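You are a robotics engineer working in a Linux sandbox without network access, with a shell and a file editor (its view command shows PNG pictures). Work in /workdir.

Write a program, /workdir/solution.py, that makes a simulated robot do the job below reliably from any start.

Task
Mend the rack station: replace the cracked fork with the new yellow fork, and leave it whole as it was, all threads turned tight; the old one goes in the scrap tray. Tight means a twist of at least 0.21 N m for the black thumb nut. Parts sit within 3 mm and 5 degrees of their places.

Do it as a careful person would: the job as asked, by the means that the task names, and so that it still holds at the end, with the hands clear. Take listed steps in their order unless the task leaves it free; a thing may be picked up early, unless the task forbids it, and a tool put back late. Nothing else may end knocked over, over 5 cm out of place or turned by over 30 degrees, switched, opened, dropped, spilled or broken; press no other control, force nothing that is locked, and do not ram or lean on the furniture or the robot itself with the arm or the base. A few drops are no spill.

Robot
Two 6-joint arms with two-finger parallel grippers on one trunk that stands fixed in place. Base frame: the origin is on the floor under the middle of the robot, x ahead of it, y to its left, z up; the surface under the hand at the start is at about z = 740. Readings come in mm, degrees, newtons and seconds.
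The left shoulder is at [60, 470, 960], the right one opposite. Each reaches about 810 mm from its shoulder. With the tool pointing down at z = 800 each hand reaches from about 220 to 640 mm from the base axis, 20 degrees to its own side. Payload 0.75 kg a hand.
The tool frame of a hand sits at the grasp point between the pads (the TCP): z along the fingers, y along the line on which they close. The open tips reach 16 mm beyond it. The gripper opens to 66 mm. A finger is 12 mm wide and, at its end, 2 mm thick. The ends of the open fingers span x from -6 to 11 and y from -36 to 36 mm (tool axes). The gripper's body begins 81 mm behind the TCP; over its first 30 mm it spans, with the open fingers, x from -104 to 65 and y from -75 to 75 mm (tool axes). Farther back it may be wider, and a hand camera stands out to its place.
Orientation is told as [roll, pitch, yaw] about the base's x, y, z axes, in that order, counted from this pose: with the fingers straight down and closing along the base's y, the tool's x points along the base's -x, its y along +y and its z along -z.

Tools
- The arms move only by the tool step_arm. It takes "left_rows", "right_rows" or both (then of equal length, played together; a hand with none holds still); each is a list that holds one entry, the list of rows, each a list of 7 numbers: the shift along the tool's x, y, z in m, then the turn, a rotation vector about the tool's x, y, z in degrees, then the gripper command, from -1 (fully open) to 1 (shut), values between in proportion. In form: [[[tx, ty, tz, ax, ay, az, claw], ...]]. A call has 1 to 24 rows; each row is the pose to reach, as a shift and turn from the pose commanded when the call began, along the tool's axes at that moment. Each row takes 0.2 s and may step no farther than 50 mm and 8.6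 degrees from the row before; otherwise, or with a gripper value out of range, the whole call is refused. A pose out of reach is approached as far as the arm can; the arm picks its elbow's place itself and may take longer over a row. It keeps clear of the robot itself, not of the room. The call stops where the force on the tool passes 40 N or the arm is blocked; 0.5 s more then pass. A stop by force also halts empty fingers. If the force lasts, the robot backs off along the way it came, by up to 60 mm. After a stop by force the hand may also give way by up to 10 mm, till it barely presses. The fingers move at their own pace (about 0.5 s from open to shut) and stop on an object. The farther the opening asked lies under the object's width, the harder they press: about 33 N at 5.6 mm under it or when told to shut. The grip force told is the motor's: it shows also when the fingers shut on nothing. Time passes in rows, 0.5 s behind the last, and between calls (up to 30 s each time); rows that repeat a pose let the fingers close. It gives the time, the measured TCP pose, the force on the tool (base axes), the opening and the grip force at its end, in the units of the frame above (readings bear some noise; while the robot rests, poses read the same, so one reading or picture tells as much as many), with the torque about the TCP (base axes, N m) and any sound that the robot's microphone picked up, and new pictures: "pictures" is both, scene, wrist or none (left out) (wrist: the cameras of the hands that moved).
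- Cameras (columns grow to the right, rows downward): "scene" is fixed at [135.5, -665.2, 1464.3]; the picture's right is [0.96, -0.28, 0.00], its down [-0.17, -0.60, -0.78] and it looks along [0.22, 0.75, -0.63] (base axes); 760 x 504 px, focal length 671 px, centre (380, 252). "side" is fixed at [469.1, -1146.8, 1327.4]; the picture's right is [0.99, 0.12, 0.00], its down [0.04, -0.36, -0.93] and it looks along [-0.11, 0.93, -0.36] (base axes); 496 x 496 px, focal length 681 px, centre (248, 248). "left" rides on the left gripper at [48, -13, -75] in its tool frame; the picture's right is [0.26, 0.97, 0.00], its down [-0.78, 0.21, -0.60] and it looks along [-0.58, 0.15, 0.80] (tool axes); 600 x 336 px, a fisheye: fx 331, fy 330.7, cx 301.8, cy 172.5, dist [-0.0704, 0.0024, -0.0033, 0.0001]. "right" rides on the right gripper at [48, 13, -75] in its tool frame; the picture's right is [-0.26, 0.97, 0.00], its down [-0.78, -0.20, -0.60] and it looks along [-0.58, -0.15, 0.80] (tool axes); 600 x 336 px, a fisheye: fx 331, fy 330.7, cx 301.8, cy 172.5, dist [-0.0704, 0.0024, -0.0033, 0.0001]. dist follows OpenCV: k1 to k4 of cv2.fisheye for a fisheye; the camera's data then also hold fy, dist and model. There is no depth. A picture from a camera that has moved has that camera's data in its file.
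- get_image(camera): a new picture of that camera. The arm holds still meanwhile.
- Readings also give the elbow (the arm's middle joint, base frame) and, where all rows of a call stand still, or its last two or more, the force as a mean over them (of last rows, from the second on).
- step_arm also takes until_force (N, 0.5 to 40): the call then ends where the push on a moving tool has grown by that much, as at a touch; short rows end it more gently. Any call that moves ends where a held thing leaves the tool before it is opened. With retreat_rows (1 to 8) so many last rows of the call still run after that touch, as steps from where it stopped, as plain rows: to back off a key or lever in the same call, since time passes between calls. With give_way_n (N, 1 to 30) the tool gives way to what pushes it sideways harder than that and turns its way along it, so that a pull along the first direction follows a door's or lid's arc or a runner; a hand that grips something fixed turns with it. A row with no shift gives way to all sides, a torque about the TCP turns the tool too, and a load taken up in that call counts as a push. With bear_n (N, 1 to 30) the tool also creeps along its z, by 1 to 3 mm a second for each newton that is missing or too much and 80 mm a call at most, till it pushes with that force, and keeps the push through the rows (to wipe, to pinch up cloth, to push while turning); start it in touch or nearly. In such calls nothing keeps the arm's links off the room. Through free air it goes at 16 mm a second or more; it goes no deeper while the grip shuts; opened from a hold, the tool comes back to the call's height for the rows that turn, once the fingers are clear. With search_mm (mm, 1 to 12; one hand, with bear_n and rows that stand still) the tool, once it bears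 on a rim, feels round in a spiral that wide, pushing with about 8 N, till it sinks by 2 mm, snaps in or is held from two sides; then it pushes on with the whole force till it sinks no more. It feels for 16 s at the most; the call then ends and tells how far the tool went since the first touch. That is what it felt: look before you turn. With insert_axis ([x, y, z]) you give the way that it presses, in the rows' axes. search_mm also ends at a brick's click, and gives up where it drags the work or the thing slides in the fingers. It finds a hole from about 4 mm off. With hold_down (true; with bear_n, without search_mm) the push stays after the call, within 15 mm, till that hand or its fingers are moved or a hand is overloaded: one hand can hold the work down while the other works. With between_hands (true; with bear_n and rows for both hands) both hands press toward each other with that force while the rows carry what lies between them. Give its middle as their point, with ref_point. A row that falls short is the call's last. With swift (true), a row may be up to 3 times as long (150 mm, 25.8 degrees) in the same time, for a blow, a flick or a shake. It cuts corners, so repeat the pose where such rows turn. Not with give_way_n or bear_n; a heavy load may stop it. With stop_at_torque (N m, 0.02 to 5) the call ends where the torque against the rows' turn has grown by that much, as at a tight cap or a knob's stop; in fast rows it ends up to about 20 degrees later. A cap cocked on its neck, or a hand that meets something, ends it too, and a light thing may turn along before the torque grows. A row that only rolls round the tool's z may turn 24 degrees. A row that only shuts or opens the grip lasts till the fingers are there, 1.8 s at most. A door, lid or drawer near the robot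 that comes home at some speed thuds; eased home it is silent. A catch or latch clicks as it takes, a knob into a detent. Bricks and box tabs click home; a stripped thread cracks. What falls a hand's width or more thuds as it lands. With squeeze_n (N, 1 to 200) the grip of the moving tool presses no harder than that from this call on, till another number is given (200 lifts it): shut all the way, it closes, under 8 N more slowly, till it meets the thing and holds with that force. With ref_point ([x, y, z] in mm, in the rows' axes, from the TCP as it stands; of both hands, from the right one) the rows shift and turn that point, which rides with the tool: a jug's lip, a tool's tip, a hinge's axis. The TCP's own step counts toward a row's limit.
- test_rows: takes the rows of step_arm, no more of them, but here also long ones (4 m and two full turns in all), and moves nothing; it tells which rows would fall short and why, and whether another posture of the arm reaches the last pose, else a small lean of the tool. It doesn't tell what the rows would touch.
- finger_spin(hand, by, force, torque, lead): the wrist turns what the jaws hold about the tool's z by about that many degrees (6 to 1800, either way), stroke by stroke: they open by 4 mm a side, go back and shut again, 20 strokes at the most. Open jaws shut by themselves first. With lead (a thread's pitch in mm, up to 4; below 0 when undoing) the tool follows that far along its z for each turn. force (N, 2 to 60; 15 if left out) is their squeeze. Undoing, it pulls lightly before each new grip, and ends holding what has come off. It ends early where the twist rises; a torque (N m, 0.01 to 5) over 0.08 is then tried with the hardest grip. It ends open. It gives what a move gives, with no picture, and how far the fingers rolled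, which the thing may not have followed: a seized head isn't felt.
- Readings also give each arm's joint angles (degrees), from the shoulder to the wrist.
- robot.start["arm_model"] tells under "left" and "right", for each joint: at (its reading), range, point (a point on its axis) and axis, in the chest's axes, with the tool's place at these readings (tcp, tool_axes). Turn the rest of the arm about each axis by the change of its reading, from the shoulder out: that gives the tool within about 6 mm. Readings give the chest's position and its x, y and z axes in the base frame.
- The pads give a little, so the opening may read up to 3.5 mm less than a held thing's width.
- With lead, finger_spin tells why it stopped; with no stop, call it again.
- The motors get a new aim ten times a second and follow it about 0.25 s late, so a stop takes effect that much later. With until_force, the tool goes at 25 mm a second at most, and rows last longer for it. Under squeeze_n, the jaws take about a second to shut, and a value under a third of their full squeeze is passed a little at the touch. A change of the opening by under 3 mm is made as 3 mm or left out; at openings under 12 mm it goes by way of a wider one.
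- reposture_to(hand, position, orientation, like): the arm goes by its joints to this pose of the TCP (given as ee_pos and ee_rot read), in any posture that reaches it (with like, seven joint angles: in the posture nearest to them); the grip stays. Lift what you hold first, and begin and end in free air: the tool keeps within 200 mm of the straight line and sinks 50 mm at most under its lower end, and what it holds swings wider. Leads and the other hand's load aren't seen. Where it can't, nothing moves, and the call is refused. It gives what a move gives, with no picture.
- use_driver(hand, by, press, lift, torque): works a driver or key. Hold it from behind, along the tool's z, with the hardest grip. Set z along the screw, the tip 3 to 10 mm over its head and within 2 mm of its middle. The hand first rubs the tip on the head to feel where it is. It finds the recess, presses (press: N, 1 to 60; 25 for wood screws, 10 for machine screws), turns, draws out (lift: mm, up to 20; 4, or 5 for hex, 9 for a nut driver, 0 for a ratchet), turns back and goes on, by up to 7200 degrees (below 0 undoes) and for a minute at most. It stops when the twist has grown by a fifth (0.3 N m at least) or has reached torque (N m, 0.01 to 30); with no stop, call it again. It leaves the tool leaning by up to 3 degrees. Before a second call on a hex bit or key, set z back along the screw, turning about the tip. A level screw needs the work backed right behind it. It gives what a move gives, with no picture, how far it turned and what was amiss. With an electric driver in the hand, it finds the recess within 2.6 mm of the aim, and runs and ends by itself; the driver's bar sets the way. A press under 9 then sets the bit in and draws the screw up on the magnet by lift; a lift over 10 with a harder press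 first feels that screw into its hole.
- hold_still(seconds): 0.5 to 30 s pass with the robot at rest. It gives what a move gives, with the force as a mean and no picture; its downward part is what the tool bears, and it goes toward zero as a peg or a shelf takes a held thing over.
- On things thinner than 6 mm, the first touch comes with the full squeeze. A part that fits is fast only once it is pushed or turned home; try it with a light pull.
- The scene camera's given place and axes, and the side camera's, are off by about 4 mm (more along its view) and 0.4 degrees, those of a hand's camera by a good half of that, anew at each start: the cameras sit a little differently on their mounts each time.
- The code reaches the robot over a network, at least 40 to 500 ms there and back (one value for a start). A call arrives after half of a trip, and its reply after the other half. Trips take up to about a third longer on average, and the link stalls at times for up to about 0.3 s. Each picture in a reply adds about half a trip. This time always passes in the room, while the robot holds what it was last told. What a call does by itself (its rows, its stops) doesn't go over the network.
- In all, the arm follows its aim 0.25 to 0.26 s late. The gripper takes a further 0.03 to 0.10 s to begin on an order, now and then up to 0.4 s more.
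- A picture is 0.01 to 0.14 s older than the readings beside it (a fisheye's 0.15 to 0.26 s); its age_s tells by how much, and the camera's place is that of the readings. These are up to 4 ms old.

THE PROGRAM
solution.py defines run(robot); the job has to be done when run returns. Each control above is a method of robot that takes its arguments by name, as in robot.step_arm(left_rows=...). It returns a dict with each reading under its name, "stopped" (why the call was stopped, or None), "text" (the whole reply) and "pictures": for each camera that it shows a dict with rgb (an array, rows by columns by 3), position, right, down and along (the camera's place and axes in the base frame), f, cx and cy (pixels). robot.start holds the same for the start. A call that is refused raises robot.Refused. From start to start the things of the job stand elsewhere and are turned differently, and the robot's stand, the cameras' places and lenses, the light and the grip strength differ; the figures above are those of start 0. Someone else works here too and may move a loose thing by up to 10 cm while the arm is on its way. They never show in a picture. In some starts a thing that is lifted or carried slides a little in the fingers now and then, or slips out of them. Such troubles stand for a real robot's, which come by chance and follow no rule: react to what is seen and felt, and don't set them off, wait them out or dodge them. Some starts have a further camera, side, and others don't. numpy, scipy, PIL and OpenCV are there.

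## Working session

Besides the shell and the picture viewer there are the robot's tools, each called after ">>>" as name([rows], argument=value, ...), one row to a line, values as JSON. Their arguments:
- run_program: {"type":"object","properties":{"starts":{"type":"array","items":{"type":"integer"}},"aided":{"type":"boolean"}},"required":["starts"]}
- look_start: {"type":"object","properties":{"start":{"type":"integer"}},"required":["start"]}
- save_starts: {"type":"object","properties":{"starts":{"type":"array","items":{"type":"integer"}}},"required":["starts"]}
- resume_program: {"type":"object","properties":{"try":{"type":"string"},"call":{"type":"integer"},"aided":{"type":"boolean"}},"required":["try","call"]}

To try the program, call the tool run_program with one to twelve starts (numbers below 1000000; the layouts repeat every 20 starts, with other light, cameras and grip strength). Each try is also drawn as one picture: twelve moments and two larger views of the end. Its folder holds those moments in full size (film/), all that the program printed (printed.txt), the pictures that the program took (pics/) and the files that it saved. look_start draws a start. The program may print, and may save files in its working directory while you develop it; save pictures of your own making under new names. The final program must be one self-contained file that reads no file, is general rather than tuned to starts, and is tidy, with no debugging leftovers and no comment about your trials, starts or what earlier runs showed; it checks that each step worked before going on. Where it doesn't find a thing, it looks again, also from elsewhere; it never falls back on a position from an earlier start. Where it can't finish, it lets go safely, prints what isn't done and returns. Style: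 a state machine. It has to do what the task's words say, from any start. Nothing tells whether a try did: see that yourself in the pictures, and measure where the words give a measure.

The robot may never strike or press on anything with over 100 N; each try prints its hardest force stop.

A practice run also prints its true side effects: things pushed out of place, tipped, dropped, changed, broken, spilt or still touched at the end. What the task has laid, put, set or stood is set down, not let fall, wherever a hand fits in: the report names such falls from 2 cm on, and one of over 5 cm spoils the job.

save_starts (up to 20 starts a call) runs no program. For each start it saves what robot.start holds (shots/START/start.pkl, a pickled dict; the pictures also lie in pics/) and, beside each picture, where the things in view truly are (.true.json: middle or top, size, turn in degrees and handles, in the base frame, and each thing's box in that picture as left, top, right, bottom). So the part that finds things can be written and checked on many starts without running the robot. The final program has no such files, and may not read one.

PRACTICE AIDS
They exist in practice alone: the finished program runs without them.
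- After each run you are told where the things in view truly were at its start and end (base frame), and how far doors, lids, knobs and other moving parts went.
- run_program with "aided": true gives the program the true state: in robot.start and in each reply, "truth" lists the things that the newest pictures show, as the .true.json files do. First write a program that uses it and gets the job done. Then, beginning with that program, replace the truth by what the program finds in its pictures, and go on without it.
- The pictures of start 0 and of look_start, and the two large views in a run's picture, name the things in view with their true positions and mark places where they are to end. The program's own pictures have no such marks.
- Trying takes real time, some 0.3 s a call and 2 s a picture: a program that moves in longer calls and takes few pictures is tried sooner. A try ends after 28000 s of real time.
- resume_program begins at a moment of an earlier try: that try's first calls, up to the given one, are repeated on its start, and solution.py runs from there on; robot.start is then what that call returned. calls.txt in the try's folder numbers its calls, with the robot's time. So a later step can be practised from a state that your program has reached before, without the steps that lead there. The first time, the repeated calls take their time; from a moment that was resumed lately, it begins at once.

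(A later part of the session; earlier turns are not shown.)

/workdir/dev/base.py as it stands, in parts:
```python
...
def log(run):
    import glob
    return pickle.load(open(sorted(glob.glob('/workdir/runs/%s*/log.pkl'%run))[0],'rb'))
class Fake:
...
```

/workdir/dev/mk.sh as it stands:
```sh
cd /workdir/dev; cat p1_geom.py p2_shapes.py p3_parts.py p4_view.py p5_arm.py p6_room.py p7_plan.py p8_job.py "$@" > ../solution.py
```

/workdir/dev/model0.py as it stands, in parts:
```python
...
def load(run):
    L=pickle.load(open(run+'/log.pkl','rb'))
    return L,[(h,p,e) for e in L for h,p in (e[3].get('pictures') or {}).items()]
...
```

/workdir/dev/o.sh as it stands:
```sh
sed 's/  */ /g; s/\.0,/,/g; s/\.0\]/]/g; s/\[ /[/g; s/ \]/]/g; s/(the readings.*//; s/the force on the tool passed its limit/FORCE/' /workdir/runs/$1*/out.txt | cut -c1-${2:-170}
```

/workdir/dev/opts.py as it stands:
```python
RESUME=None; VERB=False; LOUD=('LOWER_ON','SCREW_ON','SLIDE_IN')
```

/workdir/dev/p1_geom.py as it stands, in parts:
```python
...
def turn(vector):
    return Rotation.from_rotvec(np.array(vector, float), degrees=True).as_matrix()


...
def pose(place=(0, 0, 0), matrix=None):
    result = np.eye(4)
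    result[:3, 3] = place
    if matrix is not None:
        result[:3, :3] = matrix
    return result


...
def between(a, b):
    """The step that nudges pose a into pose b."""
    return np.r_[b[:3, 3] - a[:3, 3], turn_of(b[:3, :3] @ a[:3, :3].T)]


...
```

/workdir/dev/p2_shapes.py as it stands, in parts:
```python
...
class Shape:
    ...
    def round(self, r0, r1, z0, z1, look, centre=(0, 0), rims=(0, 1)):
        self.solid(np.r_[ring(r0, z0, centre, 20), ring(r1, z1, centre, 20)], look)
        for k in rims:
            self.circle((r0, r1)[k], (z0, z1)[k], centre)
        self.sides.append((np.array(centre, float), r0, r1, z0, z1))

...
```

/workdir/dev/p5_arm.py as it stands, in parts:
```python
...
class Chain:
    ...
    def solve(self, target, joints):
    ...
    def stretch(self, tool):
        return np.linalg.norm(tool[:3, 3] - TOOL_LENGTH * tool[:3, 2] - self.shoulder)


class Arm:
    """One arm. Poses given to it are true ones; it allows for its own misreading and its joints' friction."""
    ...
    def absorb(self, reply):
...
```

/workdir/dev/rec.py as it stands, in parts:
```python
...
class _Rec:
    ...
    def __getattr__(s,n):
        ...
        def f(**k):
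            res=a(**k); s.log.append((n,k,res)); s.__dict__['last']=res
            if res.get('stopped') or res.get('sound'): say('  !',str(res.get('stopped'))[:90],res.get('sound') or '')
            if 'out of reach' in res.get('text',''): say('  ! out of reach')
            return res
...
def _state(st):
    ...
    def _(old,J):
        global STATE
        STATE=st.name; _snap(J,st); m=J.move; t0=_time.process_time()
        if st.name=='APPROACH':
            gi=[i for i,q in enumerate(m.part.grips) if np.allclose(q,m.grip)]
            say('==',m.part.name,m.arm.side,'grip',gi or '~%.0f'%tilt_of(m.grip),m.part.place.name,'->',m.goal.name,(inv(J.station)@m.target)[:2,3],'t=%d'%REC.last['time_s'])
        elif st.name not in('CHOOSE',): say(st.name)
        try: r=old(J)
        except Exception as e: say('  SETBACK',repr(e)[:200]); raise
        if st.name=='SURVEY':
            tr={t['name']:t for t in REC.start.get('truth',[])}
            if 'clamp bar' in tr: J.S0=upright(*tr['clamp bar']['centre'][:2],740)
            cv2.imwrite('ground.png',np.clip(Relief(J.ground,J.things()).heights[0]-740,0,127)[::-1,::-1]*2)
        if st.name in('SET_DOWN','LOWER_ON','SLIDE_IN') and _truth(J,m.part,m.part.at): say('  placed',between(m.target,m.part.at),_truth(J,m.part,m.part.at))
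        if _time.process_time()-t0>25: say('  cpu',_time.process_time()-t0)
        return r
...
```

>>> run_program(starts=[1], aided=true)

```text
start 1: the program ran to its end; ended at 16 s after 10 calls; force stops 0; side effects: none; picture: runs/015_start1/film.png
truly, at the start (base frame, mm): yellow fork middle [364.0, 124.0, 747.0], turned 131.0 degrees; clamp bar middle [455.0, -10.0, 830.0], turned -90.0 degrees; empty tool holder middle [395.0, -10.0, 831.0], turned -90.0 degrees; black thumb nut middle [455.0, 38.0, 845.0], turned -90.0 degrees; black thumb nut middle [455.0, -58.0, 845.0], turned -90.0 degrees; cracked fork middle [425.0, -10.0, 817.0], turned -90.0 degrees; fork scrap top [440.0, -210.0, 744.0], turned -90.0 degrees; scrap tray middle [440.0, -210.0, 752.0], turned -90.0 degrees; flange disc middle [355.0, -380.0, 744.0], turned -90.0 degrees; long sanding strip middle [460.0, -380.0, 763.0], turned 0.0 degrees; rack station leaflet middle [637.0, -10.0, 873.0], turned -90.0 degrees; long sanding strip middle [460.0, -418.0, 763.0], turned 0.0 degrees; long sanding strip middle [460.0, -456.0, 763.0], turned 0.0 degrees; flange disc middle [355.0, -470.0, 744.0], turned -90.0 degrees; long strip rack middle [460.0, -475.0, 747.0], turned -90.0 degrees; long sanding strip middle [460.0, -494.0, 763.0], turned 0.0 degrees
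truly, at the end (base frame, mm): yellow fork middle [364.0, 124.0, 747.0], turned 131.0 degrees; clamp bar middle [455.0, -10.0, 830.0], turned -90.0 degrees; empty tool holder middle [395.0, -10.0, 831.0], turned -90.0 degrees; black thumb nut middle [455.0, 38.0, 845.0], turned -90.0 degrees; black thumb nut middle [455.0, -58.0, 845.0], turned -90.0 degrees; cracked fork middle [425.0, -10.0, 817.0], turned -90.0 degrees; fork scrap top [440.0, -210.0, 744.0], turned -90.0 degrees; flange disc middle [355.0, -380.0, 744.0], turned -90.0 degrees; flange disc middle [355.0, -470.0, 744.0], turned -90.0 degrees; long sanding strip middle [460.0, -380.0, 763.0], turned 0.0 degrees; long sanding strip middle [460.0, -418.0, 763.0], turned 0.0 degrees; slotted hub middle [345.0, -560.0, 758.0], turned -90.0 degrees; long sanding strip middle [460.0, -456.0, 763.0], turned 0.0 degrees; scrap tray middle [440.0, -210.0, 752.0], turned -90.0 degrees; long sanding strip middle [460.0, -494.0, 763.0], turned 0.0 degrees; long strip rack middle [460.0, -475.0, 747.0], turned -90.0 degrees
[ WARN:0@19.394] global loadsave.cpp:1063 imwrite_ Unsupported depth image for selected encoder is fallbacked to CV_8U.
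Traceback (most recent call last):
  File "solution.py", line 1749, in run
    REC=_Rec(robot,robot.start); JOB=Job(REC); JOB.run()
                                               ~~~~~~~^^
  File "solution.py", line 1231, in run
    state = getattr(self, state.name.lower())()
  File "solution.py", line 1669, in <lambda>
    old=getattr(cls,name); setattr(cls,name,lambda *a,**k:f(old,*a,**k))
                                                          ~^^^^^^^^^^^^
  File "solution.py", line 1726, in _
    say('==',m.part.name,m.arm.side,'grip',gi or '~%.0f'%tilt_of(m.grip),m.part.place.name,'->',m.goal.name,(inv(J.station)@m.target)[:2,3],'t=%d'%REC.last['time_s'])
                                                                                                                                                   ~~~~~~~~^^^^^^^^^^
KeyError: 'time_s'
```

```bash
cd /workdir; wc -l dev/p?_*.py; sed -i "s/res=a(\*\*k); s.log.append((n,k,res)); s.__dict__\['last'\]=res/res=a(**k); s.log.append((n,k,res)); s.__dict__['last']={**s.last,**res}/; s/0,127)\[::-1,::-1\]\*2)/0,127).astype(np.uint8)[::-1,::-1]*2)/" dev/rec.py; sh dev/mk.sh rec.py; sh dev/o.sh 015 | head -12
```

```text
   75 dev/p1_geom.py
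  128 dev/p2_shapes.py
  134 dev/p3_parts.py
  257 dev/p4_view.py
  278 dev/p5_arm.py
  103 dev/p6_room.py
  218 dev/p7_plan.py
  445 dev/p8_job.py
 1638 total
0 SURVEY
4 pick base 0.77 (array([460.4, -15.4]), 0)
7 see l 0.63 1096 [4.1 -0.9 0.4 1.4 0.2 -2.1]
10 see r 0.71 1159 [9.1 -12.6 2.1 -1.8 1. -1.4]
10 pick tray 0.84 (array([445.3, -214.5]), 0)
10 pick new 0.91 (array([345.3, 99.3]), -139)
10 Traceback (most recent call last):
 File "solution.py", line 1749, in run
 REC=_Rec(robot,robot.start); JOB=Job(REC); JOB.run()
 ~~~~~~~^^
 File "solution.py", line 1231, in run
 state = getattr(self, state.name.lower())()
```

>>> run_program(starts=[1], aided=true)

```text
start 1: the program ran to its end; ended at 647 s after 318 calls; force stops 0; side effects: fork bar is still touched; picture: runs/016_start1/film.png
truly, at the start (base frame, mm): yellow fork middle [364.0, 124.0, 747.0], turned 131.0 degrees; clamp bar middle [455.0, -10.0, 830.0], turned -90.0 degrees; empty tool holder middle [395.0, -10.0, 831.0], turned -90.0 degrees; black thumb nut middle [455.0, 38.0, 845.0], turned -90.0 degrees; black thumb nut middle [455.0, -58.0, 845.0], turned -90.0 degrees; cracked fork middle [425.0, -10.0, 817.0], turned -90.0 degrees; fork scrap top [440.0, -210.0, 744.0], turned -90.0 degrees; scrap tray middle [440.0, -210.0, 752.0], turned -90.0 degrees; flange disc middle [355.0, -380.0, 744.0], turned -90.0 degrees; long sanding strip middle [460.0, -380.0, 763.0], turned 0.0 degrees; rack station leaflet middle [637.0, -10.0, 873.0], turned -90.0 degrees; long sanding strip middle [460.0, -418.0, 763.0], turned 0.0 degrees; long sanding strip middle [460.0, -456.0, 763.0], turned 0.0 degrees; flange disc middle [355.0, -470.0, 744.0], turned -90.0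 degrees; long strip rack middle [460.0, -475.0, 747.0], turned -90.0 degrees; long sanding strip middle [460.0, -494.0, 763.0], turned 0.0 degrees
truly, at the end (base frame, mm): yellow fork middle [425.0, -10.0, 817.0], turned -90.0 degrees; clamp bar middle [225.0, 331.0, 1008.0], turned -64.0 degrees; empty tool holder middle [276.0, -295.0, 802.0], turned -90.0 degrees; black thumb nut middle [473.0, 140.0, 749.0], turned -48.0 degrees; black thumb nut middle [303.0, -175.0, 749.0], turned -33.0 degrees; cracked fork middle [436.0, -210.0, 751.0], turned -90.0 degrees; fork scrap top [441.0, -210.0, 744.0], turned -90.0 degrees; flange disc middle [355.0, -380.0, 744.0], turned -90.0 degrees; flange disc middle [355.0, -470.0, 744.0], turned -90.0 degrees; long sanding strip middle [460.0, -380.0, 763.0], turned 0.0 degrees; long sanding strip middle [460.0, -418.0, 763.0], turned 0.0 degrees; scrap tray middle [441.0, -210.0, 752.0], turned -90.0 degrees; slotted hub middle [345.0, -560.0, 758.0], turned -90.0 degrees; long sanding strip middle [460.0, -456.0, 763.0], turned 0.0 degrees; long sanding strip middle [460.0, -494.0, 763.0], turned 0.0 degrees; long strip rack middle [460.0, -475.0, 747.0], turned -90.0 degrees
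lower_on: the clamp bar sticks on its way down
```

```bash
cd /workdir; sh dev/o.sh 016 140
```

```text
0 SURVEY
4 pick base 0.77 (array([460.4, -15.4]), 0)
7 see l 0.63 1105 [3.4 -1.3 -0.2 1.3 0.2 -2.]
10 see r 0.71 1158 [8.9 -12.6 2.1 -1.8 0.9 -1.5]
10 pick tray 0.84 (array([445.3, -214.5]), 0)
10 pick new 0.91 (array([345.3, 99.3]), -139)
10 == the tool holder right grip [0] SEAT -> TABLE [-181.5 -284.] t=15
13 see r 0.72 941 [-8. 5. -3.4 -0.1 0.1 -0.]
20 GRASP
22 holder 0.44 211 [-0.2 0.2 -0.] 
28 SET_DOWN
41 placed [0.9 -1.6 0. -0. 0. -0.4] true-belief [2 1 0] yaw 0 tilt 0/0
41 == the right nut right grip [0] SEAT -> TABLE [-150.9 -164.2] t=74
51 UNSCREW
91 SET_DOWN
92 held 0.77 59 [0.7 -0.6 0.5 -0. -2. 0.] true-belief [-1 1 0] yaw 0 tilt 0/2
102 placed [-0.8 0.3 0. -0. 0. 0.1] true-belief [0 -1 -1] yaw 0 tilt 0/0
102 == the left nut left grip [0] SEAT -> TABLE [15.8 149.9] t=203
107 see l 0.65 445 [5.2 -0.4 -0.2 0. -0.3 -0.2]
115 settle False 4 [-1. 1.4 -2.5 0.3 0.2 -0.2]
115 UNSCREW
126 settle False 3 [-1.4 1.5 -2.5 0.4 0.6 0.1]
160 SET_DOWN
161 held 0.79 59 [0.6 0.4 0.2 -0. -1.4 -0.] true-belief [0 0 0] yaw 0 tilt 0/1
172 placed [1.2 -0.7 -0. 0. 0. 0.2] true-belief [1 1 0] yaw 0 tilt 0/0
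172 == the clamp bar left grip [2] SEAT -> TABLE [1.2 225.] t=359
185 settle False 4 [0.1 0.1 -2.9 -0.1 0. -0.]
185 GRASP
188 SET_DOWN
193 held 0.37 174 [0.1 0. 0. -0. 0.1 0.] true-belief [1 1 1] yaw 0 tilt 0/1
202 placed [-0.7 -1.2 -0. 0. -0. -0.2] true-belief [1 0 0] yaw 0 tilt 0/0
202 == the cracked fork right grip [0] SEAT -> TRAY [9.9 -199.] t=414
212 GRASP
215 SET_DOWN
229 placed [1.2 0.2 0. -0. -0. -0.] true-belief [0 0 0] yaw 0 tilt 0/0
229 == the yellow fork left grip [0] TABLE -> SEAT [0. 0.] t=459
242 settle False 4 [-2.1 0.4 -0.7 -0.1 0.3 -0.2]
242 GRASP
245 LOWER_ON
257 settle False 6 [-1.2 0.1 -0.3 0. 0. 0.1]
258 go part [0.7 -1.3 10.3 -0.2 -0.4 0.] lag [-0.6 1.2 -8.2] F [-2. 2.7 7.4] gap 55.50
260 go part [-2.2 2.3 12.1 0.7 0.5 -0.] lag [2. -2. 1.8] F [0.1 -0.7 -2.9] gap 55.50
264 go part [0.4 -0.8 9.7 -0. -0.2 0.1] lag [-0.3 0.9 -7.6] F [-2.4 2.2 6.9] gap 55.50
266 go part [-2.5 1.5 10.9 0.4 0.5 -0.] lag [2.3 -1.4 2.9] F [1.3 -2. -1.8] gap 55.50
270 go part [1.2 -2.7 11. -0.5 -0.6 0.1] lag [-1. 2. -8.8] F [-2.8 1.1 6.6] gap 55.50
272 go part [-1.2 -0.8 12.8 0.2 0.2 -0.2] lag [1.2 0.8 1.1] F [2.9 -5.2 -1.4] gap 55.50
279 settle False 6 [-0. -0.6 0.3 -0.3 -0.1 -0.]
280 go part [-0.1 -0.5 3.2 0. 0.1 -0.1] lag [0.5 0.9 -1.2] F [0. 0. 0.6] gap 55.50
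281 go part [0.1 -0.2 1.2 0.2 -0. 0.1] lag [-0.2 -0.1 -1.9] F [-4. 7.2 3.4] gap 55.50
282 go part [0.2 -0.4 1. 0.2 -0. 0.1] lag [-0.3 0.1 -5.7] F [-3.8 4. 6.4] gap 55.50
284 go tool [-9.6 -0.9 -29.1] lag [-0.7 -0.6 -0.9] F [-0.4 -0.8 -2.1] gap 66.10
285 placed [0.5 -0.3 0. 0. -0. -0.] true-belief [0 0 0] yaw 0 tilt 0/0
285 == the clamp bar left grip [2] TABLE -> SEAT [0. 0.] t=579
298 settle False 4 [-0.2 -0.9 1. 0. -0. -0.2]
298 GRASP
300 bar 0.44 178 [0.5 0.2 -0.2] 
301 LOWER_ON
313 settle False 6 [0.4 -0.1 8. -0.5 -0.5 -0.2]
314 go part [-0.2 0.2 22.6 -0.1 -0. 0.] lag [0.2 -0.2 -4.] F [6.1 -6.5 -2.3] gap 23.60
315 go part [-0.7 0.6 22.9 0. 0.1 0.] lag [0.4 -0.4 -4.4] F [0.6 -0.1 -4.8] gap 23.60
315 SETBACK Setback('the clamp bar sticks on its way down')
315 RECOVER
315 RETIRE
318 END t=647 setbacks 1
```

```bash
cd /workdir; cat >> dev/base.py <<'E'
def calls(run,side,a,b):
    """commanded vs measured, for calls a..b"""
    L=log(run); st=pickle.load(open(sorted(__import__('glob').glob('/workdir/runs/%s*/snaps.pkl'%run))[0],'rb'))['start']; arm=Arm(Fake(st),side); first=True
    for i,e in enumerate(L):
        if e is None: continue
        n,k,r=e
        if n=='step_arm' and side+'_rows' in k:
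            row=np.array(k[side+'_rows'][0][-1]); arm.aim=arm.aim@pose(row[:3]*1000,turn(row[3:6])); arm.absorb(r); aim=arm.aim
            if r['stopped'] or 'out of reach' in r['text']: arm.aim=arm.read
            if a<=i<=b: yield i,arm,aim,k,r
E
cat > dev/t.py <<'E'
exec(open('/workdir/dev/base.py').read())
np.set_printoptions(precision=1)
for a,b in ((249,258),(302,315)):
  for i,arm,aim,k,r in calls('016','left',a,b):
    print(i,len(k['left_rows'][0]),arm.read[:3,3],'aim-read',between(arm.read,aim)[:3],'dq',np.round(arm.chain.solve(aim,arm.joints)-arm.joints,2).tolist(),'F',arm.force)
  print(arm.joints)
E
python3 dev/t.py | sed 's/  */ /g'
```

```text
250 7 [434.9 -12.1 844.6] aim-read [-4.3 -1.6 -1.8] dq [0.42, -0.02, 0.35, 0.01, -0.05, 0.4] F [0.3 0.4 0.5]
252 12 [431.7 -12.4 842.2] aim-read [-2.2 -1.8 0.2] dq [0.19, -0.54, 1.03, 0.13, -1.05, 0.15] F [-1.5 4. -0.1]
253 12 [432.4 -14.3 847.5] aim-read [-2.2 -0.3 -3.6] dq [0.16, 0.17, 0.32, 0.09, -0.19, 0.29] F [0.5 1.2 0.6]
254 12 [434. -13.8 845.7] aim-read [-3.2 -0.1 -2.8] dq [0.19, -0.39, 1.26, 0.11, -0.84, 0.36] F [-1.2 1.5 0.7]
255 12 [434.1 -13.1 845.5] aim-read [-3.6 -0.4 -2.9] dq [0.22, -0.22, 0.92, 0.23, -0.51, 0.11] F [ 0.5 -0.9 0.5]
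256 12 [432.8 -12.2 841.6] aim-read [-2.7 -1.3 0.9] dq [0.24, -0.27, 0.33, 0.13, -0.09, 0.35] F [ 1.9 -1.5 0.4]
257 12 [434.6 -13.1 845.6] aim-read [-4. -0.7 -1.2] dq [0.32, -0.37, 0.91, 0.09, -0.39, 0.5] F [ 1.6 -0.8 -0.1]
258 11 [434. -14.2 842.5] aim-read [-3.7 0.6 -9.2] dq [0.19, 0.17, 1.36, 0.12, -1.07, 0.48] F [-2. 2.7 7.4]
[ 38.2 -29.4 124.3 1.5 84.1 -23.8]
302 7 [439.9 222. 868.1] aim-read [ 6.3 -4.8 15.1] dq [0.26, -1.13, -1.23, -0.53, 0.32, 0.61] F [ 0.5 -0.9 -5.1]
303 12 [454.9 3.8 895.8] aim-read [-2.1 -5. 4.7] dq [0.43, -0.19, -0.44, 0.08, -0.28, -0.22] F [-6.3 5.2 -3.3]
304 4 [454.2 0.8 896.8] aim-read [-2. -4.5 21.5] dq [0.34, -2.34, 0.68, 0.22, -0.58, -0.3] F [ 1.4 -1.2 -3.4]
306 6 [454. -0.6 874.3] aim-read [-1.9 -1.5 3. ] dq [0.11, -2.14, 3.74, 0.38, -2.4, -0.32] F [-1. 1.1 -2.4]
308 12 [453.5 0.2 873.2] aim-read [-1.3 -4.7 19.3] dq [0.31, -2.04, 0.49, 0.22, -0.43, 0.17] F [ 2.2 -2.5 -4.4]
309 12 [455.4 -1.7 881.6] aim-read [-3.9 -2.3 4.6] dq [0.34, -1.86, 2.84, 0.25, -1.56, 0.41] F [ 1.3 -1.8 -1.6]
310 12 [453.5 -1.1 882.3] aim-read [-2.2 -3. 9.2] dq [0.23, -1.95, 2.2, 0.37, -1.47, 0.22] F [-0.1 -0.7 -2.8]
311 12 [452.7 0.7 858. ] aim-read [-2.9 -2.9 14.5] dq [0.33, -1.88, 1.01, 0.17, -0.18, 0.27] F [ 2. -2. -4.8]
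312 12 [452.2 -1.3 882.1] aim-read [-1. -2.6 14.8] dq [0.2, -1.85, 0.94, 0.09, -0.58, 0.47] F [ 3.8 -2.8 -2.9]
313 12 [452.9 -0.2 867.5] aim-read [-2.3 -1.9 10.5] dq [0.22, -2.04, 2.09, 0.17, -1.0, 0.1] F [ 6.3 -4.7 -2.2]
314 5 [453.1 -0.1 868.6] aim-read [-0.3 -3.3 20.6] dq [0.17, -2.79, 1.74, 0.17, -1.18, -0.35] F [ 6.1 -6.5 -2.3]
315 5 [452.7 0.3 869. ] aim-read [-0.1 -3.5 20.2] dq [0.18, -3.12, 2.46, 0.16, -1.8, -0.35] F [ 0.6 -0.1 -4.8]
[ 38.2 -29.4 124.3 1.5 84.1 -23.8]
```

```bash
cd /workdir; cat dev/x2.py; cat > dev/t.py <<'E'
exec(open('/workdir/dev/base.py').read())
np.set_printoptions(precision=2)
for side,a,b in (('left',233,243),('left',250,257),('left',288,313)):
  prev=None; pa=None
  for i,arm,aim,k,r in calls('016',side,a-2,b):
    c=arm.chain.solve(aim,arm.joints); rows=k[side+'_rows'][0]
    if pa is not None:
        path=[arm.chain.solve(pa@pose(np.array(w[:3])*1000,turn(w[3:6])),arm.joints) for w in rows]
        ex=path[max(len(path)-10,0)]
        if i>=a: print(i,'st%.0f'%arm.chain.stretch(aim),' | '.join('c%5.2f m%5.2f e%5.2f'%(np.clip(c[j]-ex[j],-9,9),np.clip(arm.joints[j]-prev[j],-9,9),c[j]-arm.joints[j]) for j in (1,2,4)),'q',arm.joints[[1,2,4]].round(0))
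    prev=arm.joints; pa=aim
E
python3 dev/t.py
```

```text
def run(robot):
    a=Arm(robot,'left')
    a.go(hand_at(445,50,900,-50)); T=a.aim.copy()
    def st(t): say(t,a.joints[[1,2,4]],a.read[:3,3]-T[:3,3],a.force)
    for k in range(2):
        a.send([raised(T,20)]*2); a.send([raised(T,10),raised(T,5),raised(T,2),T]); st('moved')
        for i in range(4): a.send([T]); st(' same')
        for i in range(2): a.absorb(robot.hold_still(seconds=2)); st(' hold')
        for i in range(6): a.send([raised(T,.02*(-1)**i)]); st(' tiny')
        for i in range(4): a.send([raised(T,-.5*i)]*4); st(' half')
    for i in range(5):
        a.send([raised(T,20)]*2); a.send([raised(T,z) for z in np.linspace(20,0,20)]); st('slow')
    for i in range(5):
        a.send([raised(T,20)]*2); r=a.send([raised(T,z) for z in np.linspace(20,0,4)],until_force=20); st('until')
233 st463 c 0.00 m-0.02 e-1.12 | c 0.00 m 0.02 e 0.68 | c 0.00 m 0.00 e-0.18 q [32. 91. 60.]
235 st461 c 4.38 m 5.51 e 0.45 | c 0.34 m 0.64 e 0.39 | c-3.59 m-4.45 e-0.31 q [38. 92. 55.]
237 st461 c 1.18 m 2.52 e 0.32 | c 0.04 m 0.14 e 0.43 | c-1.30 m-2.55 e-0.36 q [41. 92. 53.]
239 st461 c 2.63 m-0.26 e 0.47 | c-0.11 m 0.37 e 0.02 | c-0.84 m-0.38 e 0.00 q [40. 92. 52.]
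240 st463 c 2.63 m 0.09 e 0.41 | c-0.03 m-0.64 e-0.03 | c-0.84 m 0.30 e-0.14 q [40. 91. 53.]
241 st461 c 2.63 m-0.13 e 0.52 | c-0.11 m 0.60 e 0.04 | c-0.84 m 0.00 e-0.13 q [40. 92. 53.]
242 st463 c 2.63 m 0.12 e 0.45 | c-0.03 m-0.61 e-0.02 | c-0.84 m-0.00 e-0.12 q [40. 91. 53.]
243 st463 c 0.00 m 0.18 e 0.26 | c 0.00 m-0.24 e 0.22 | c 0.00 m 0.09 e-0.21 q [41. 91. 53.]
250 st574 c 0.83 m 1.01 e-0.02 | c 2.01 m 3.27 e 0.35 | c-2.75 m-4.26 e-0.05 q [53. 48. 68.]
252 st575 c 2.29 m 0.58 e-0.54 | c 1.00 m-0.76 e 1.03 | c-0.97 m 1.13 e-1.05 q [54. 47. 69.]
253 st574 c 2.29 m-0.96 e 0.17 | c 0.40 m 0.94 e 0.32 | c-0.67 m-1.22 e-0.19 q [53. 48. 68.]
254 st575 c 1.74 m 0.78 e-0.39 | c 1.00 m-1.20 e 1.26 | c-0.97 m 0.89 e-0.84 q [54. 47. 69.]
255 st574 c 2.29 m-0.33 e-0.22 | c 0.40 m 0.70 e 0.92 | c-0.97 m-0.53 e-0.51 q [53. 48. 69.]
256 st574 c 2.29 m 0.05 e-0.27 | c 1.00 m 0.59 e 0.33 | c-0.97 m-0.36 e-0.09 q [53. 48. 68.]
257 st575 c 2.29 m 0.08 e-0.37 | c 1.00 m-0.88 e 0.91 | c-0.97 m 0.54 e-0.39 q [54. 47. 69.]
288 st430 c 4.62 m 6.50 e 0.26 | c 2.02 m 3.69 e 0.54 | c-5.96 m-9.00 e 0.02 q [ 26. 100.  44.]
289 st430 c 0.00 m 0.11 e 0.15 | c 0.00 m 0.01 e 0.54 | c 0.00 m-0.01 e 0.02 q [ 27. 100.  44.]
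291 st427 c 4.58 m 5.46 e 0.40 | c 0.41 m 0.85 e 0.43 | c-4.71 m-6.01 e-0.11 q [ 32. 101.  38.]
293 st426 c 1.26 m 2.28 e 0.50 | c 0.03 m 0.28 e 0.39 | c-1.33 m-2.56 e-0.28 q [ 34. 101.  35.]
295 st427 c 2.67 m 0.15 e 0.44 | c 0.01 m 0.39 e-0.06 | c-0.97 m-0.56 e-0.02 q [ 34. 102.  35.]
296 st429 c 2.67 m 0.14 e 0.32 | c 0.01 m-0.94 e 0.18 | c-0.97 m 0.06 e 0.02 q [ 35. 101.  35.]
297 st426 c 2.67 m-0.25 e 0.52 | c 0.00 m 0.89 e 0.14 | c-0.97 m 0.43 e-0.35 q [ 34. 102.  35.]
298 st429 c 2.67 m 0.24 e 0.34 | c 0.01 m-0.32 e-0.32 | c-0.97 m-0.43 e-0.07 q [ 35. 101.  35.]
299 st429 c 0.00 m 0.07 e 0.27 | c 0.00 m-0.17 e-0.15 | c 0.00 m 0.10 e-0.17 q [ 35. 101.  35.]
301 st430 c-1.70 m-2.01 e-1.42 | c-0.06 m-0.05 e-0.28 | c 1.73 m 2.35 e-0.03 q [ 33. 101.  37.]
302 st443 c-7.82 m-9.00 e-1.13 | c-3.17 m-2.56 e-1.23 | c 9.00 m 9.00 e 0.32 q [22. 99. 52.]
303 st601 c 9.00 m 9.00 e-0.19 | c-9.00 m-9.00 e-0.44 | c 9.00 m 9.00 e-0.28 q [58. 26. 88.]
304 st600 c-0.26 m 0.11 e-2.34 | c 0.12 m-0.36 e 0.68 | c-0.21 m-0.26 e-0.58 q [59. 26. 88.]
306 st600 c 1.13 m 3.50 e-2.14 | c 0.36 m-2.70 e 3.74 | c-0.75 m 0.74 e-2.40 q [62. 23. 88.]
308 st600 c 0.27 m-1.56 e-2.04 | c 1.49 m 3.33 e 0.49 | c-1.21 m-2.03 e-0.43 q [61. 27. 86.]
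309 st600 c 0.27 m 0.56 e-1.86 | c 2.10 m-2.64 e 2.84 | c-1.52 m 1.35 e-1.56 q [61. 24. 88.]
310 st600 c 0.27 m-0.78 e-1.95 | c 1.50 m 1.39 e 2.20 | c-1.51 m-0.42 e-1.47 q [60. 25. 87.]
311 st599 c 0.03 m 1.54 e-1.88 | c 2.10 m 1.51 e 1.01 | c-1.52 m-1.53 e-0.18 q [62. 27. 86.]
312 st600 c 0.27 m-2.10 e-1.85 | c 2.10 m-0.36 e 0.94 | c-1.51 m 0.93 e-0.58 q [60. 26. 87.]
313 st600 c 0.03 m 2.08 e-2.04 | c 2.10 m-1.40 e 2.09 | c-1.52 m 0.48 e-1.00 q [62. 25. 87.]
```

```bash
cd /workdir && ls dev && wc -l dev/p*.py
```

```text
ba0.py
base.py
base0.py
cal1.pkl
calfinger.py
calfork.py
calstation.py
dry.py
kin0.py
mk.sh
model0.py
mont.py
o.sh
old
opts.py
p1_geom.py
p2_shapes.py
p3_parts.py
p4_view.py
p5_arm.py
p6_room.py
p7_plan.py
p8_job.py
parmodel.py
pics.py
rec.py
t.py
vis0.py
x1.py
x2.py
xh.py
   75 dev/p1_geom.py
  128 dev/p2_shapes.py
  134 dev/p3_parts.py
  257 dev/p4_view.py
  278 dev/p5_arm.py
  103 dev/p6_room.py
  218 dev/p7_plan.py
  445 dev/p8_job.py
   75 dev/parmodel.py
    6 dev/pics.py
 1719 total
```

```bash
cd /workdir && cat dev/p1_geom.py dev/p5_arm.py
```

```text
from dataclasses import dataclass
from enum import Enum
from itertools import chain, islice

import cv2
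import numpy as np
from scipy.spatial import ConvexHull
from scipy.spatial.transform import Rotation

# --------------------------------------------------------------------------
# Poses (4 x 4, millimetres and degrees)
# --------------------------------------------------------------------------

DOWN = np.diag([-1.0, 1.0, -1.0])
UP = np.array([0.0, 0.0, 1.0])


def unit(v):
    return v / (np.linalg.norm(v, axis=-1, keepdims=True) + 1e-12)


def turn(vector):
    return Rotation.from_rotvec(np.array(vector, float), degrees=True).as_matrix()


def turn_of(matrix):
    return Rotation.from_matrix(matrix[:3, :3]).as_rotvec(degrees=True)


def pose(place=(0, 0, 0), matrix=None):
    result = np.eye(4)
    result[:3, 3] = place
    if matrix is not None:
        result[:3, :3] = matrix
    return result


def upright(x, y, z, yaw=0.0):
    return pose((x, y, z), turn((0, 0, yaw)))


def inv(a):
    return pose(-a[:3, :3].T @ a[:3, 3], a[:3, :3].T)


def carry(a, points):
    return np.asarray(points, float) @ a[:3, :3].T + a[:3, 3]


def nudge(a, step):
    """The pose shifted by step[:3] and turned about its own origin by step[3:]."""
    return pose(a[:3, 3] + step[:3], turn(step[3:]) @ a[:3, :3])


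def between(a, b):
    """The step that nudges pose a into pose b."""
    return np.r_[b[:3, 3] - a[:3, 3], turn_of(b[:3, :3] @ a[:3, :3].T)]


def yaw_of(a):
    return float(np.degrees(np.arctan2(a[1, 0] - a[0, 1], a[0, 0] + a[1, 1])))


def tilt_of(a):
    return float(np.degrees(np.arccos(np.clip(abs(a[2, 2]), 0, 1))))


def wrap(angle, period=360.0):
    return (angle + period / 2) % period - period / 2


def spread(*sigmas):
    return np.diag(np.square(np.array(sigmas, float)))


# --------------------------------------------------------------------------
# The arms
# --------------------------------------------------------------------------

TOOL_LENGTH = 199.75
FULL_REACH = 604.5
WRIST_REACH = 601.0
FULL_GAP = 66.0
PLAY = np.array([0.22, 0.85, 0.3, 0.08, 0.15, 0.25])
JOINT_MARGIN = np.array([5.0, 5.0, 5.0, 5.0, 5.0, 9.0])
TIPS = pose((0, 0, 13))
WANDER = np.array([1.0, 1.0, 1.0, 0.4, 0.4, 0.4])


class Chain:
    """An arm's six joints."""

    def __init__(self, model, chest):
        used = [k for k, axis in enumerate(model["axis"]) if any(axis)]
        self.used = used
        self.rest = np.array(model["at"], float)[used]
        self.limits = np.array(model["range"], float)[used]
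        self.axes = unit(np.array(model["axis"], float)[used] @ chest[:3, :3].T)
        self.points = carry(chest, np.array(model["point"], float)[used])
        u, _, v = np.linalg.svd(np.array(model["tool_axes"], float).T)
        self.tool = chest @ pose(model["tcp"], u @ v)
        self.shoulder = self.points[1]
        self.clockwise = np.sign(self.axes[5] @ self.tool[:3, 2])

    def forward(self, joints):
        """The tool's pose, and how it is nudged by a degree of each joint."""
        link = np.eye(4)
        axes, points = [], []
        for axis, point, swing in zip(self.axes, self.points, turn(self.axes * (joints - self.rest)[:, None])):
            axes.append(link[:3, :3] @ axis)
            points.append(carry(link, point))
            link = link @ pose(point - swing @ point, swing)
        tool = link @ self.tool
        return tool, np.r_[np.radians(1) * np.cross(axes, tool[:3, 3] - points).T, np.array(axes).T]

    def seed(self, target):
        """Joint angles in the usual posture, with the shoulder and the wrist turned toward the target."""
        joints = self.rest.copy()
        before, after = self.tool[:2, 3] - self.shoulder[:2], target[:2, 3] - self.shoulder[:2]
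        joints[0] += np.sign(self.axes[0][2]) * wrap(np.degrees(np.arctan2(*after[::-1]) - np.arctan2(*before[::-1])))
        joints[5] += self.clockwise * yaw_of(inv(self.forward(joints)[0]) @ target)
        return joints

    def solve(self, target, joints):
        joints = np.array(joints, float)
        wrist = target[:3, 3] - TOOL_LENGTH * target[:3, 2] - self.shoulder
        target = pose(-unit(wrist) * max(np.linalg.norm(wrist) - FULL_REACH, 0)) @ target
        for _ in range(40):
            tool, jacobian = self.forward(joints)
            miss = between(tool, target)
            if np.abs(miss).max() < 0.003:
                break
            step = np.linalg.solve(jacobian.T @ jacobian + 1e-5 * np.eye(6), jacobian.T @ miss)
            joints += step * min(1, 15 / np.abs(step).max())
            joints[2] = max(joints[2], 14.0)
        return joints

    def stretch(self, tool):
        return np.linalg.norm(tool[:3, 3] - TOOL_LENGTH * tool[:3, 2] - self.shoulder)


class Arm:
    """One arm. Poses given to it are true ones; it allows for its own misreading and its joints' friction."""

    def __init__(self, robot, side):
        self.robot, self.side = robot, side
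        start = robot.start
        u, _, v = np.linalg.svd(np.array(start["chest axes"], float).T)
        self.chain = Chain(start["arm_model"][side], pose(start["chest position"], u @ v))
        self.absorb(start)
        self.aim = self.read.copy()
        self.claw = -1.0
        self.sag = np.array([0.0, -0.9, 0.4, 0.0, -0.2, 0.0])
        self.lead = np.zeros(6)
        self.bias = np.zeros(18)
        self.bias_doubt = spread(1.5, 1, 1, 2.5, 2.5, 2, 10, 10, 3, 1, 1, 1.5, *WANDER)
        self.last_seen = self.read.copy()
        view = View(start["pictures"][side])
        self.mount = inv(locate(view, fingers(self.gap), inv(view.told) @ self.read, spread(2, 2, 2.5, .25, .25, .25)).at)

    def absorb(self, reply):
        def value(name):
            return reply[f"{self.side}_{name}"]

        self.read = pose(value("ee_pos"), Rotation.from_euler("xyz", value("ee_rot"), degrees=True).as_matrix() @ DOWN)
        self.joints = self.chain.solve(self.read, np.array(value("joint angles"), float)[self.chain.used])
        self.gap, self.grip = value("finger_gap"), value("finger_force")
        self.force, self.torque = np.array(value("ft_force"), float), np.array(value("torque"), float)

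    # What the arm reads against where it is.

    def bias_map(self, joints):
        return np.c_[self.chain.forward(joints)[1], np.eye(6), np.eye(6)]

    @property
    def tool(self):
        return nudge(self.read, self.bias_map(self.joints) @ self.bias)

    def as_read(self, target):
        read, joints = target, self.chain.seed(target)
        for _ in range(3):
            joints = self.chain.solve(read, joints)
            read = nudge(target, -self.bias_map(joints) @ self.bias)
        return read

    def wander(self):
        """Lets the local part of the misreading fade with the way travelled."""
        step = between(self.last_seen, self.read)
        kept = np.exp(-(1.0 + np.linalg.norm(step[:3]) + np.linalg.norm(step[3:])) / 150)
        fade = np.r_[np.ones(12), np.full(6, kept)]
        self.bias *= fade
        self.bias_doubt *= np.outer(fade, fade)
        self.bias_doubt[12:, 12:] += (1 - kept ** 2) * spread(*WANDER)
        self.last_seen = self.read.copy()

    def tool_doubt(self):
        mapping = self.bias_map(self.joints)
        return mapping @ self.bias_doubt @ mapping.T

    def learn(self, tool, doubt):
        """Takes in that the tool is at this pose, which leaves this doubt."""
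        mapping = self.bias_map(self.joints)
        before = self.tool_doubt()
        gain = self.bias_doubt @ mapping.T @ np.linalg.inv(before)
        self.bias = self.bias + gain @ (between(self.read, tool) - mapping @ self.bias)
        self.bias_doubt = self.bias_doubt - gain @ (before - doubt) @ gain.T

    # Seeing.

    def look(self):
        view = View(self.robot.get_image(camera=self.side)["pictures"][self.side])
        view.blockers = [(shape, inv(self.mount) @ place) for shape, place in fingers(self.gap)]
        self.wander()
        return view

    def sight(self, view, group, at, doubt=np.zeros((6, 6)), others=(), least=0.5):
        """Finds a group near the pose at, and learns from that where the tool is. Gives its pose and the fit."""
        tool, own = self.tool, self.tool_doubt()
        back = inv(tool @ self.mount)
        turned = np.kron(np.eye(2), back[:3, :3])
        lever = np.eye(6)
        lever[:3, 3:] = np.radians(1) * np.cross(np.eye(3), at[:3, 3] - tool[:3, 3]).T
        moved = -turned @ lever
        prior = moved @ own @ moved.T + turned @ doubt @ turned.T
        fit = locate(view, group, back @ at, prior, [(shape, back @ place) for shape, place in others])
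        if fit.score < least:
            return None, fit
        known = np.linalg.inv(prior)
        at = nudge(at, doubt @ turned.T @ known @ between(back @ at, fit.at))
        gain = own @ moved.T @ known
        self.learn(at @ inv(self.mount @ fit.at), own - gain @ (prior - fit.doubt) @ gain.T)
        return at, fit

    # Moving.

    def within_reach(self, target, lift=0.0):
        """The target, leant about the fingertips as little as lets the arm reach it and a lift above it."""
        high = raised(target, lift)
        spare = WRIST_REACH + self.chain.stretch(high) - self.chain.stretch(self.as_read(high))
        axis = unit(np.cross(target[:3, 3] - self.chain.shoulder, UP))
        for lean in np.arange(0, 45, 0.5):
            leant = nudge(target @ TIPS, np.r_[0, 0, 0, lean * axis]) @ inv(TIPS)
            if self.chain.stretch(raised(leant, lift)) <= spare:
                break
        return leant

    def joints_at(self, read):
        joints = self.chain.solve(read, self.chain.seed(read))
        joints[5] = wrap(joints[5])
        return joints

    def reaches(self, target, lift):
        """Whether the target and a lift above it lie within the arm's length and its joints' ranges."""
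        if self.chain.stretch(raised(target, lift)) > WRIST_REACH + 12:
            return False
        read = self.as_read(raised(target, lift))
        joints = self.joints_at(read)
        low, high = self.chain.limits.T + JOINT_MARGIN * np.array([[1], [-1]])
        return self.chain.stretch(read) <= WRIST_REACH + 1 and bool(np.all((joints > low) & (joints < high)))

    def send(self, aims, **options):
        """Plays commanded poses as rows."""
        rows = []
        for aim in aims:
            step = inv(self.aim) @ aim
            rows.append([*map(float, step[:3, 3] / 1000), *map(float, turn_of(step)), float(self.claw)])
        reply = self.robot.step_arm(**{f"{self.side}_rows": [rows]}, **options)
        self.absorb(reply)
        self.aim = self.read if reply["stopped"] or "out of reach" in reply["text"] else aims[-1]
        return reply

    def play_joints(self, path, **options):
        """Plays commanded joint angles, in as many rows and calls as they need."""
        aims, last = [], self.aim
        for joints in path:
            step = between(last, self.chain.forward(joints)[0])
            count = int(max(np.linalg.norm(step[:3]) / 48, np.linalg.norm(step[3:]) / 8.2)) + 1
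            aims += [nudge(last, step * (k + 1) / count) for k in range(count)]
            last = aims[-1]
        for k in range(0, len(aims), 24):
            reply = self.send(aims[k:k + 24], **options)
            if self.aim is self.read:
                break
        return reply

    def follow(self, way, free=True, **options):
        """Goes through these joint angles, each joint led by its friction's play; free moves teach the sag."""
        begin, path = self.joints, []
        for before, joints in zip([begin, *way], way):
            self.lead = np.clip(self.lead + (joints - before) / 0.1, -1, 1)
            path.append(joints + self.sag + self.lead * PLAY)
        reply = self.play_joints(path, **options)
        if free and not reply["stopped"]:
            short = way[-1] - self.joints
            self.sag += 0.5 * short / max(1.0, np.abs(short).max() / 1.5)
        return reply

    def course(self, begin, end, pace):
        """Read poses on the straight way, with the wrist turning the way that its range allows."""
        twist = self.chain.clockwise * (self.joints_at(end)[5] - self.joints_at(begin)[5])
        step = between(begin, end @ rolled(-twist))
        count = int(max(np.linalg.norm(step[:3]) / pace, np.linalg.norm(step[3:] + twist * end[:3, 2]) / 7)) + 1
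        shares = [*np.arange(1, count) / count, 1 - 0.4 / count, 1 - 0.1 / count, 1, 1]
        return [nudge(begin, step * share) @ rolled(twist * share) for share in shares]

    def go(self, target, pace=30.0, free=True, **options):
        joints, way = self.joints, []
        for read in self.course(self.read, self.as_read(self.within_reach(target)), pace):
            joints = self.chain.solve(read, joints)
            way.append(joints)
        return self.follow(way, free, **options)

    def settle(self, target, flat=0.7, height=1.0, tries=6):
        """Comes at the target anew from just above until it is met."""
        goal = self.as_read(target)
        joints = self.chain.solve(goal, self.joints)
        back = joints - self.chain.solve(raised(goal, 5), joints) + (0.2, 0.3, 0, 0.2, 0, 0.4)
        for k in range(tries + 1):
            miss = between(self.read, goal)
            if np.linalg.norm(miss[:2]) <= flat and abs(miss[2]) <= height and np.abs(miss[3:]).max() <= flat:
                return True
            if k < tries:
                self.follow([joints - back * share for share in (1, 1, 1, 0.8, 0.6, 0.45, 0.3, 0.2, 0.1, 0.05, 0, 0)])
        return False

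    @property
    def twist(self):
        """Where the wrist stands in its range, clockwise from above."""
        return self.chain.clockwise * self.joints[5]

    def roll(self, angle, pace=23.0, **options):
        """Turns the wrist alone; above zero is clockwise from above."""
        count = int(abs(angle) / pace) + 1
        return self.send([self.aim @ rolled(angle * (k + 1) / count) for k in range(count)], **options)

    def fingers_to(self, gap, **options):
        self.claw = 1 - 2 * gap / FULL_GAP
        return self.send([self.aim] * 2, **options)


def raised(a, height):
    return pose((0, 0, height)) @ a


def rolled(angle):
    return pose(matrix=turn((0, 0, angle)))


def hand_at(x, y, z, yaw, lean=0.0):
    """The tool pointing down, its fingers swung by lean away from its camera's side."""
    return upright(x, y, z, yaw) @ pose(matrix=turn((0, -lean, 0)) @ DOWN)
```

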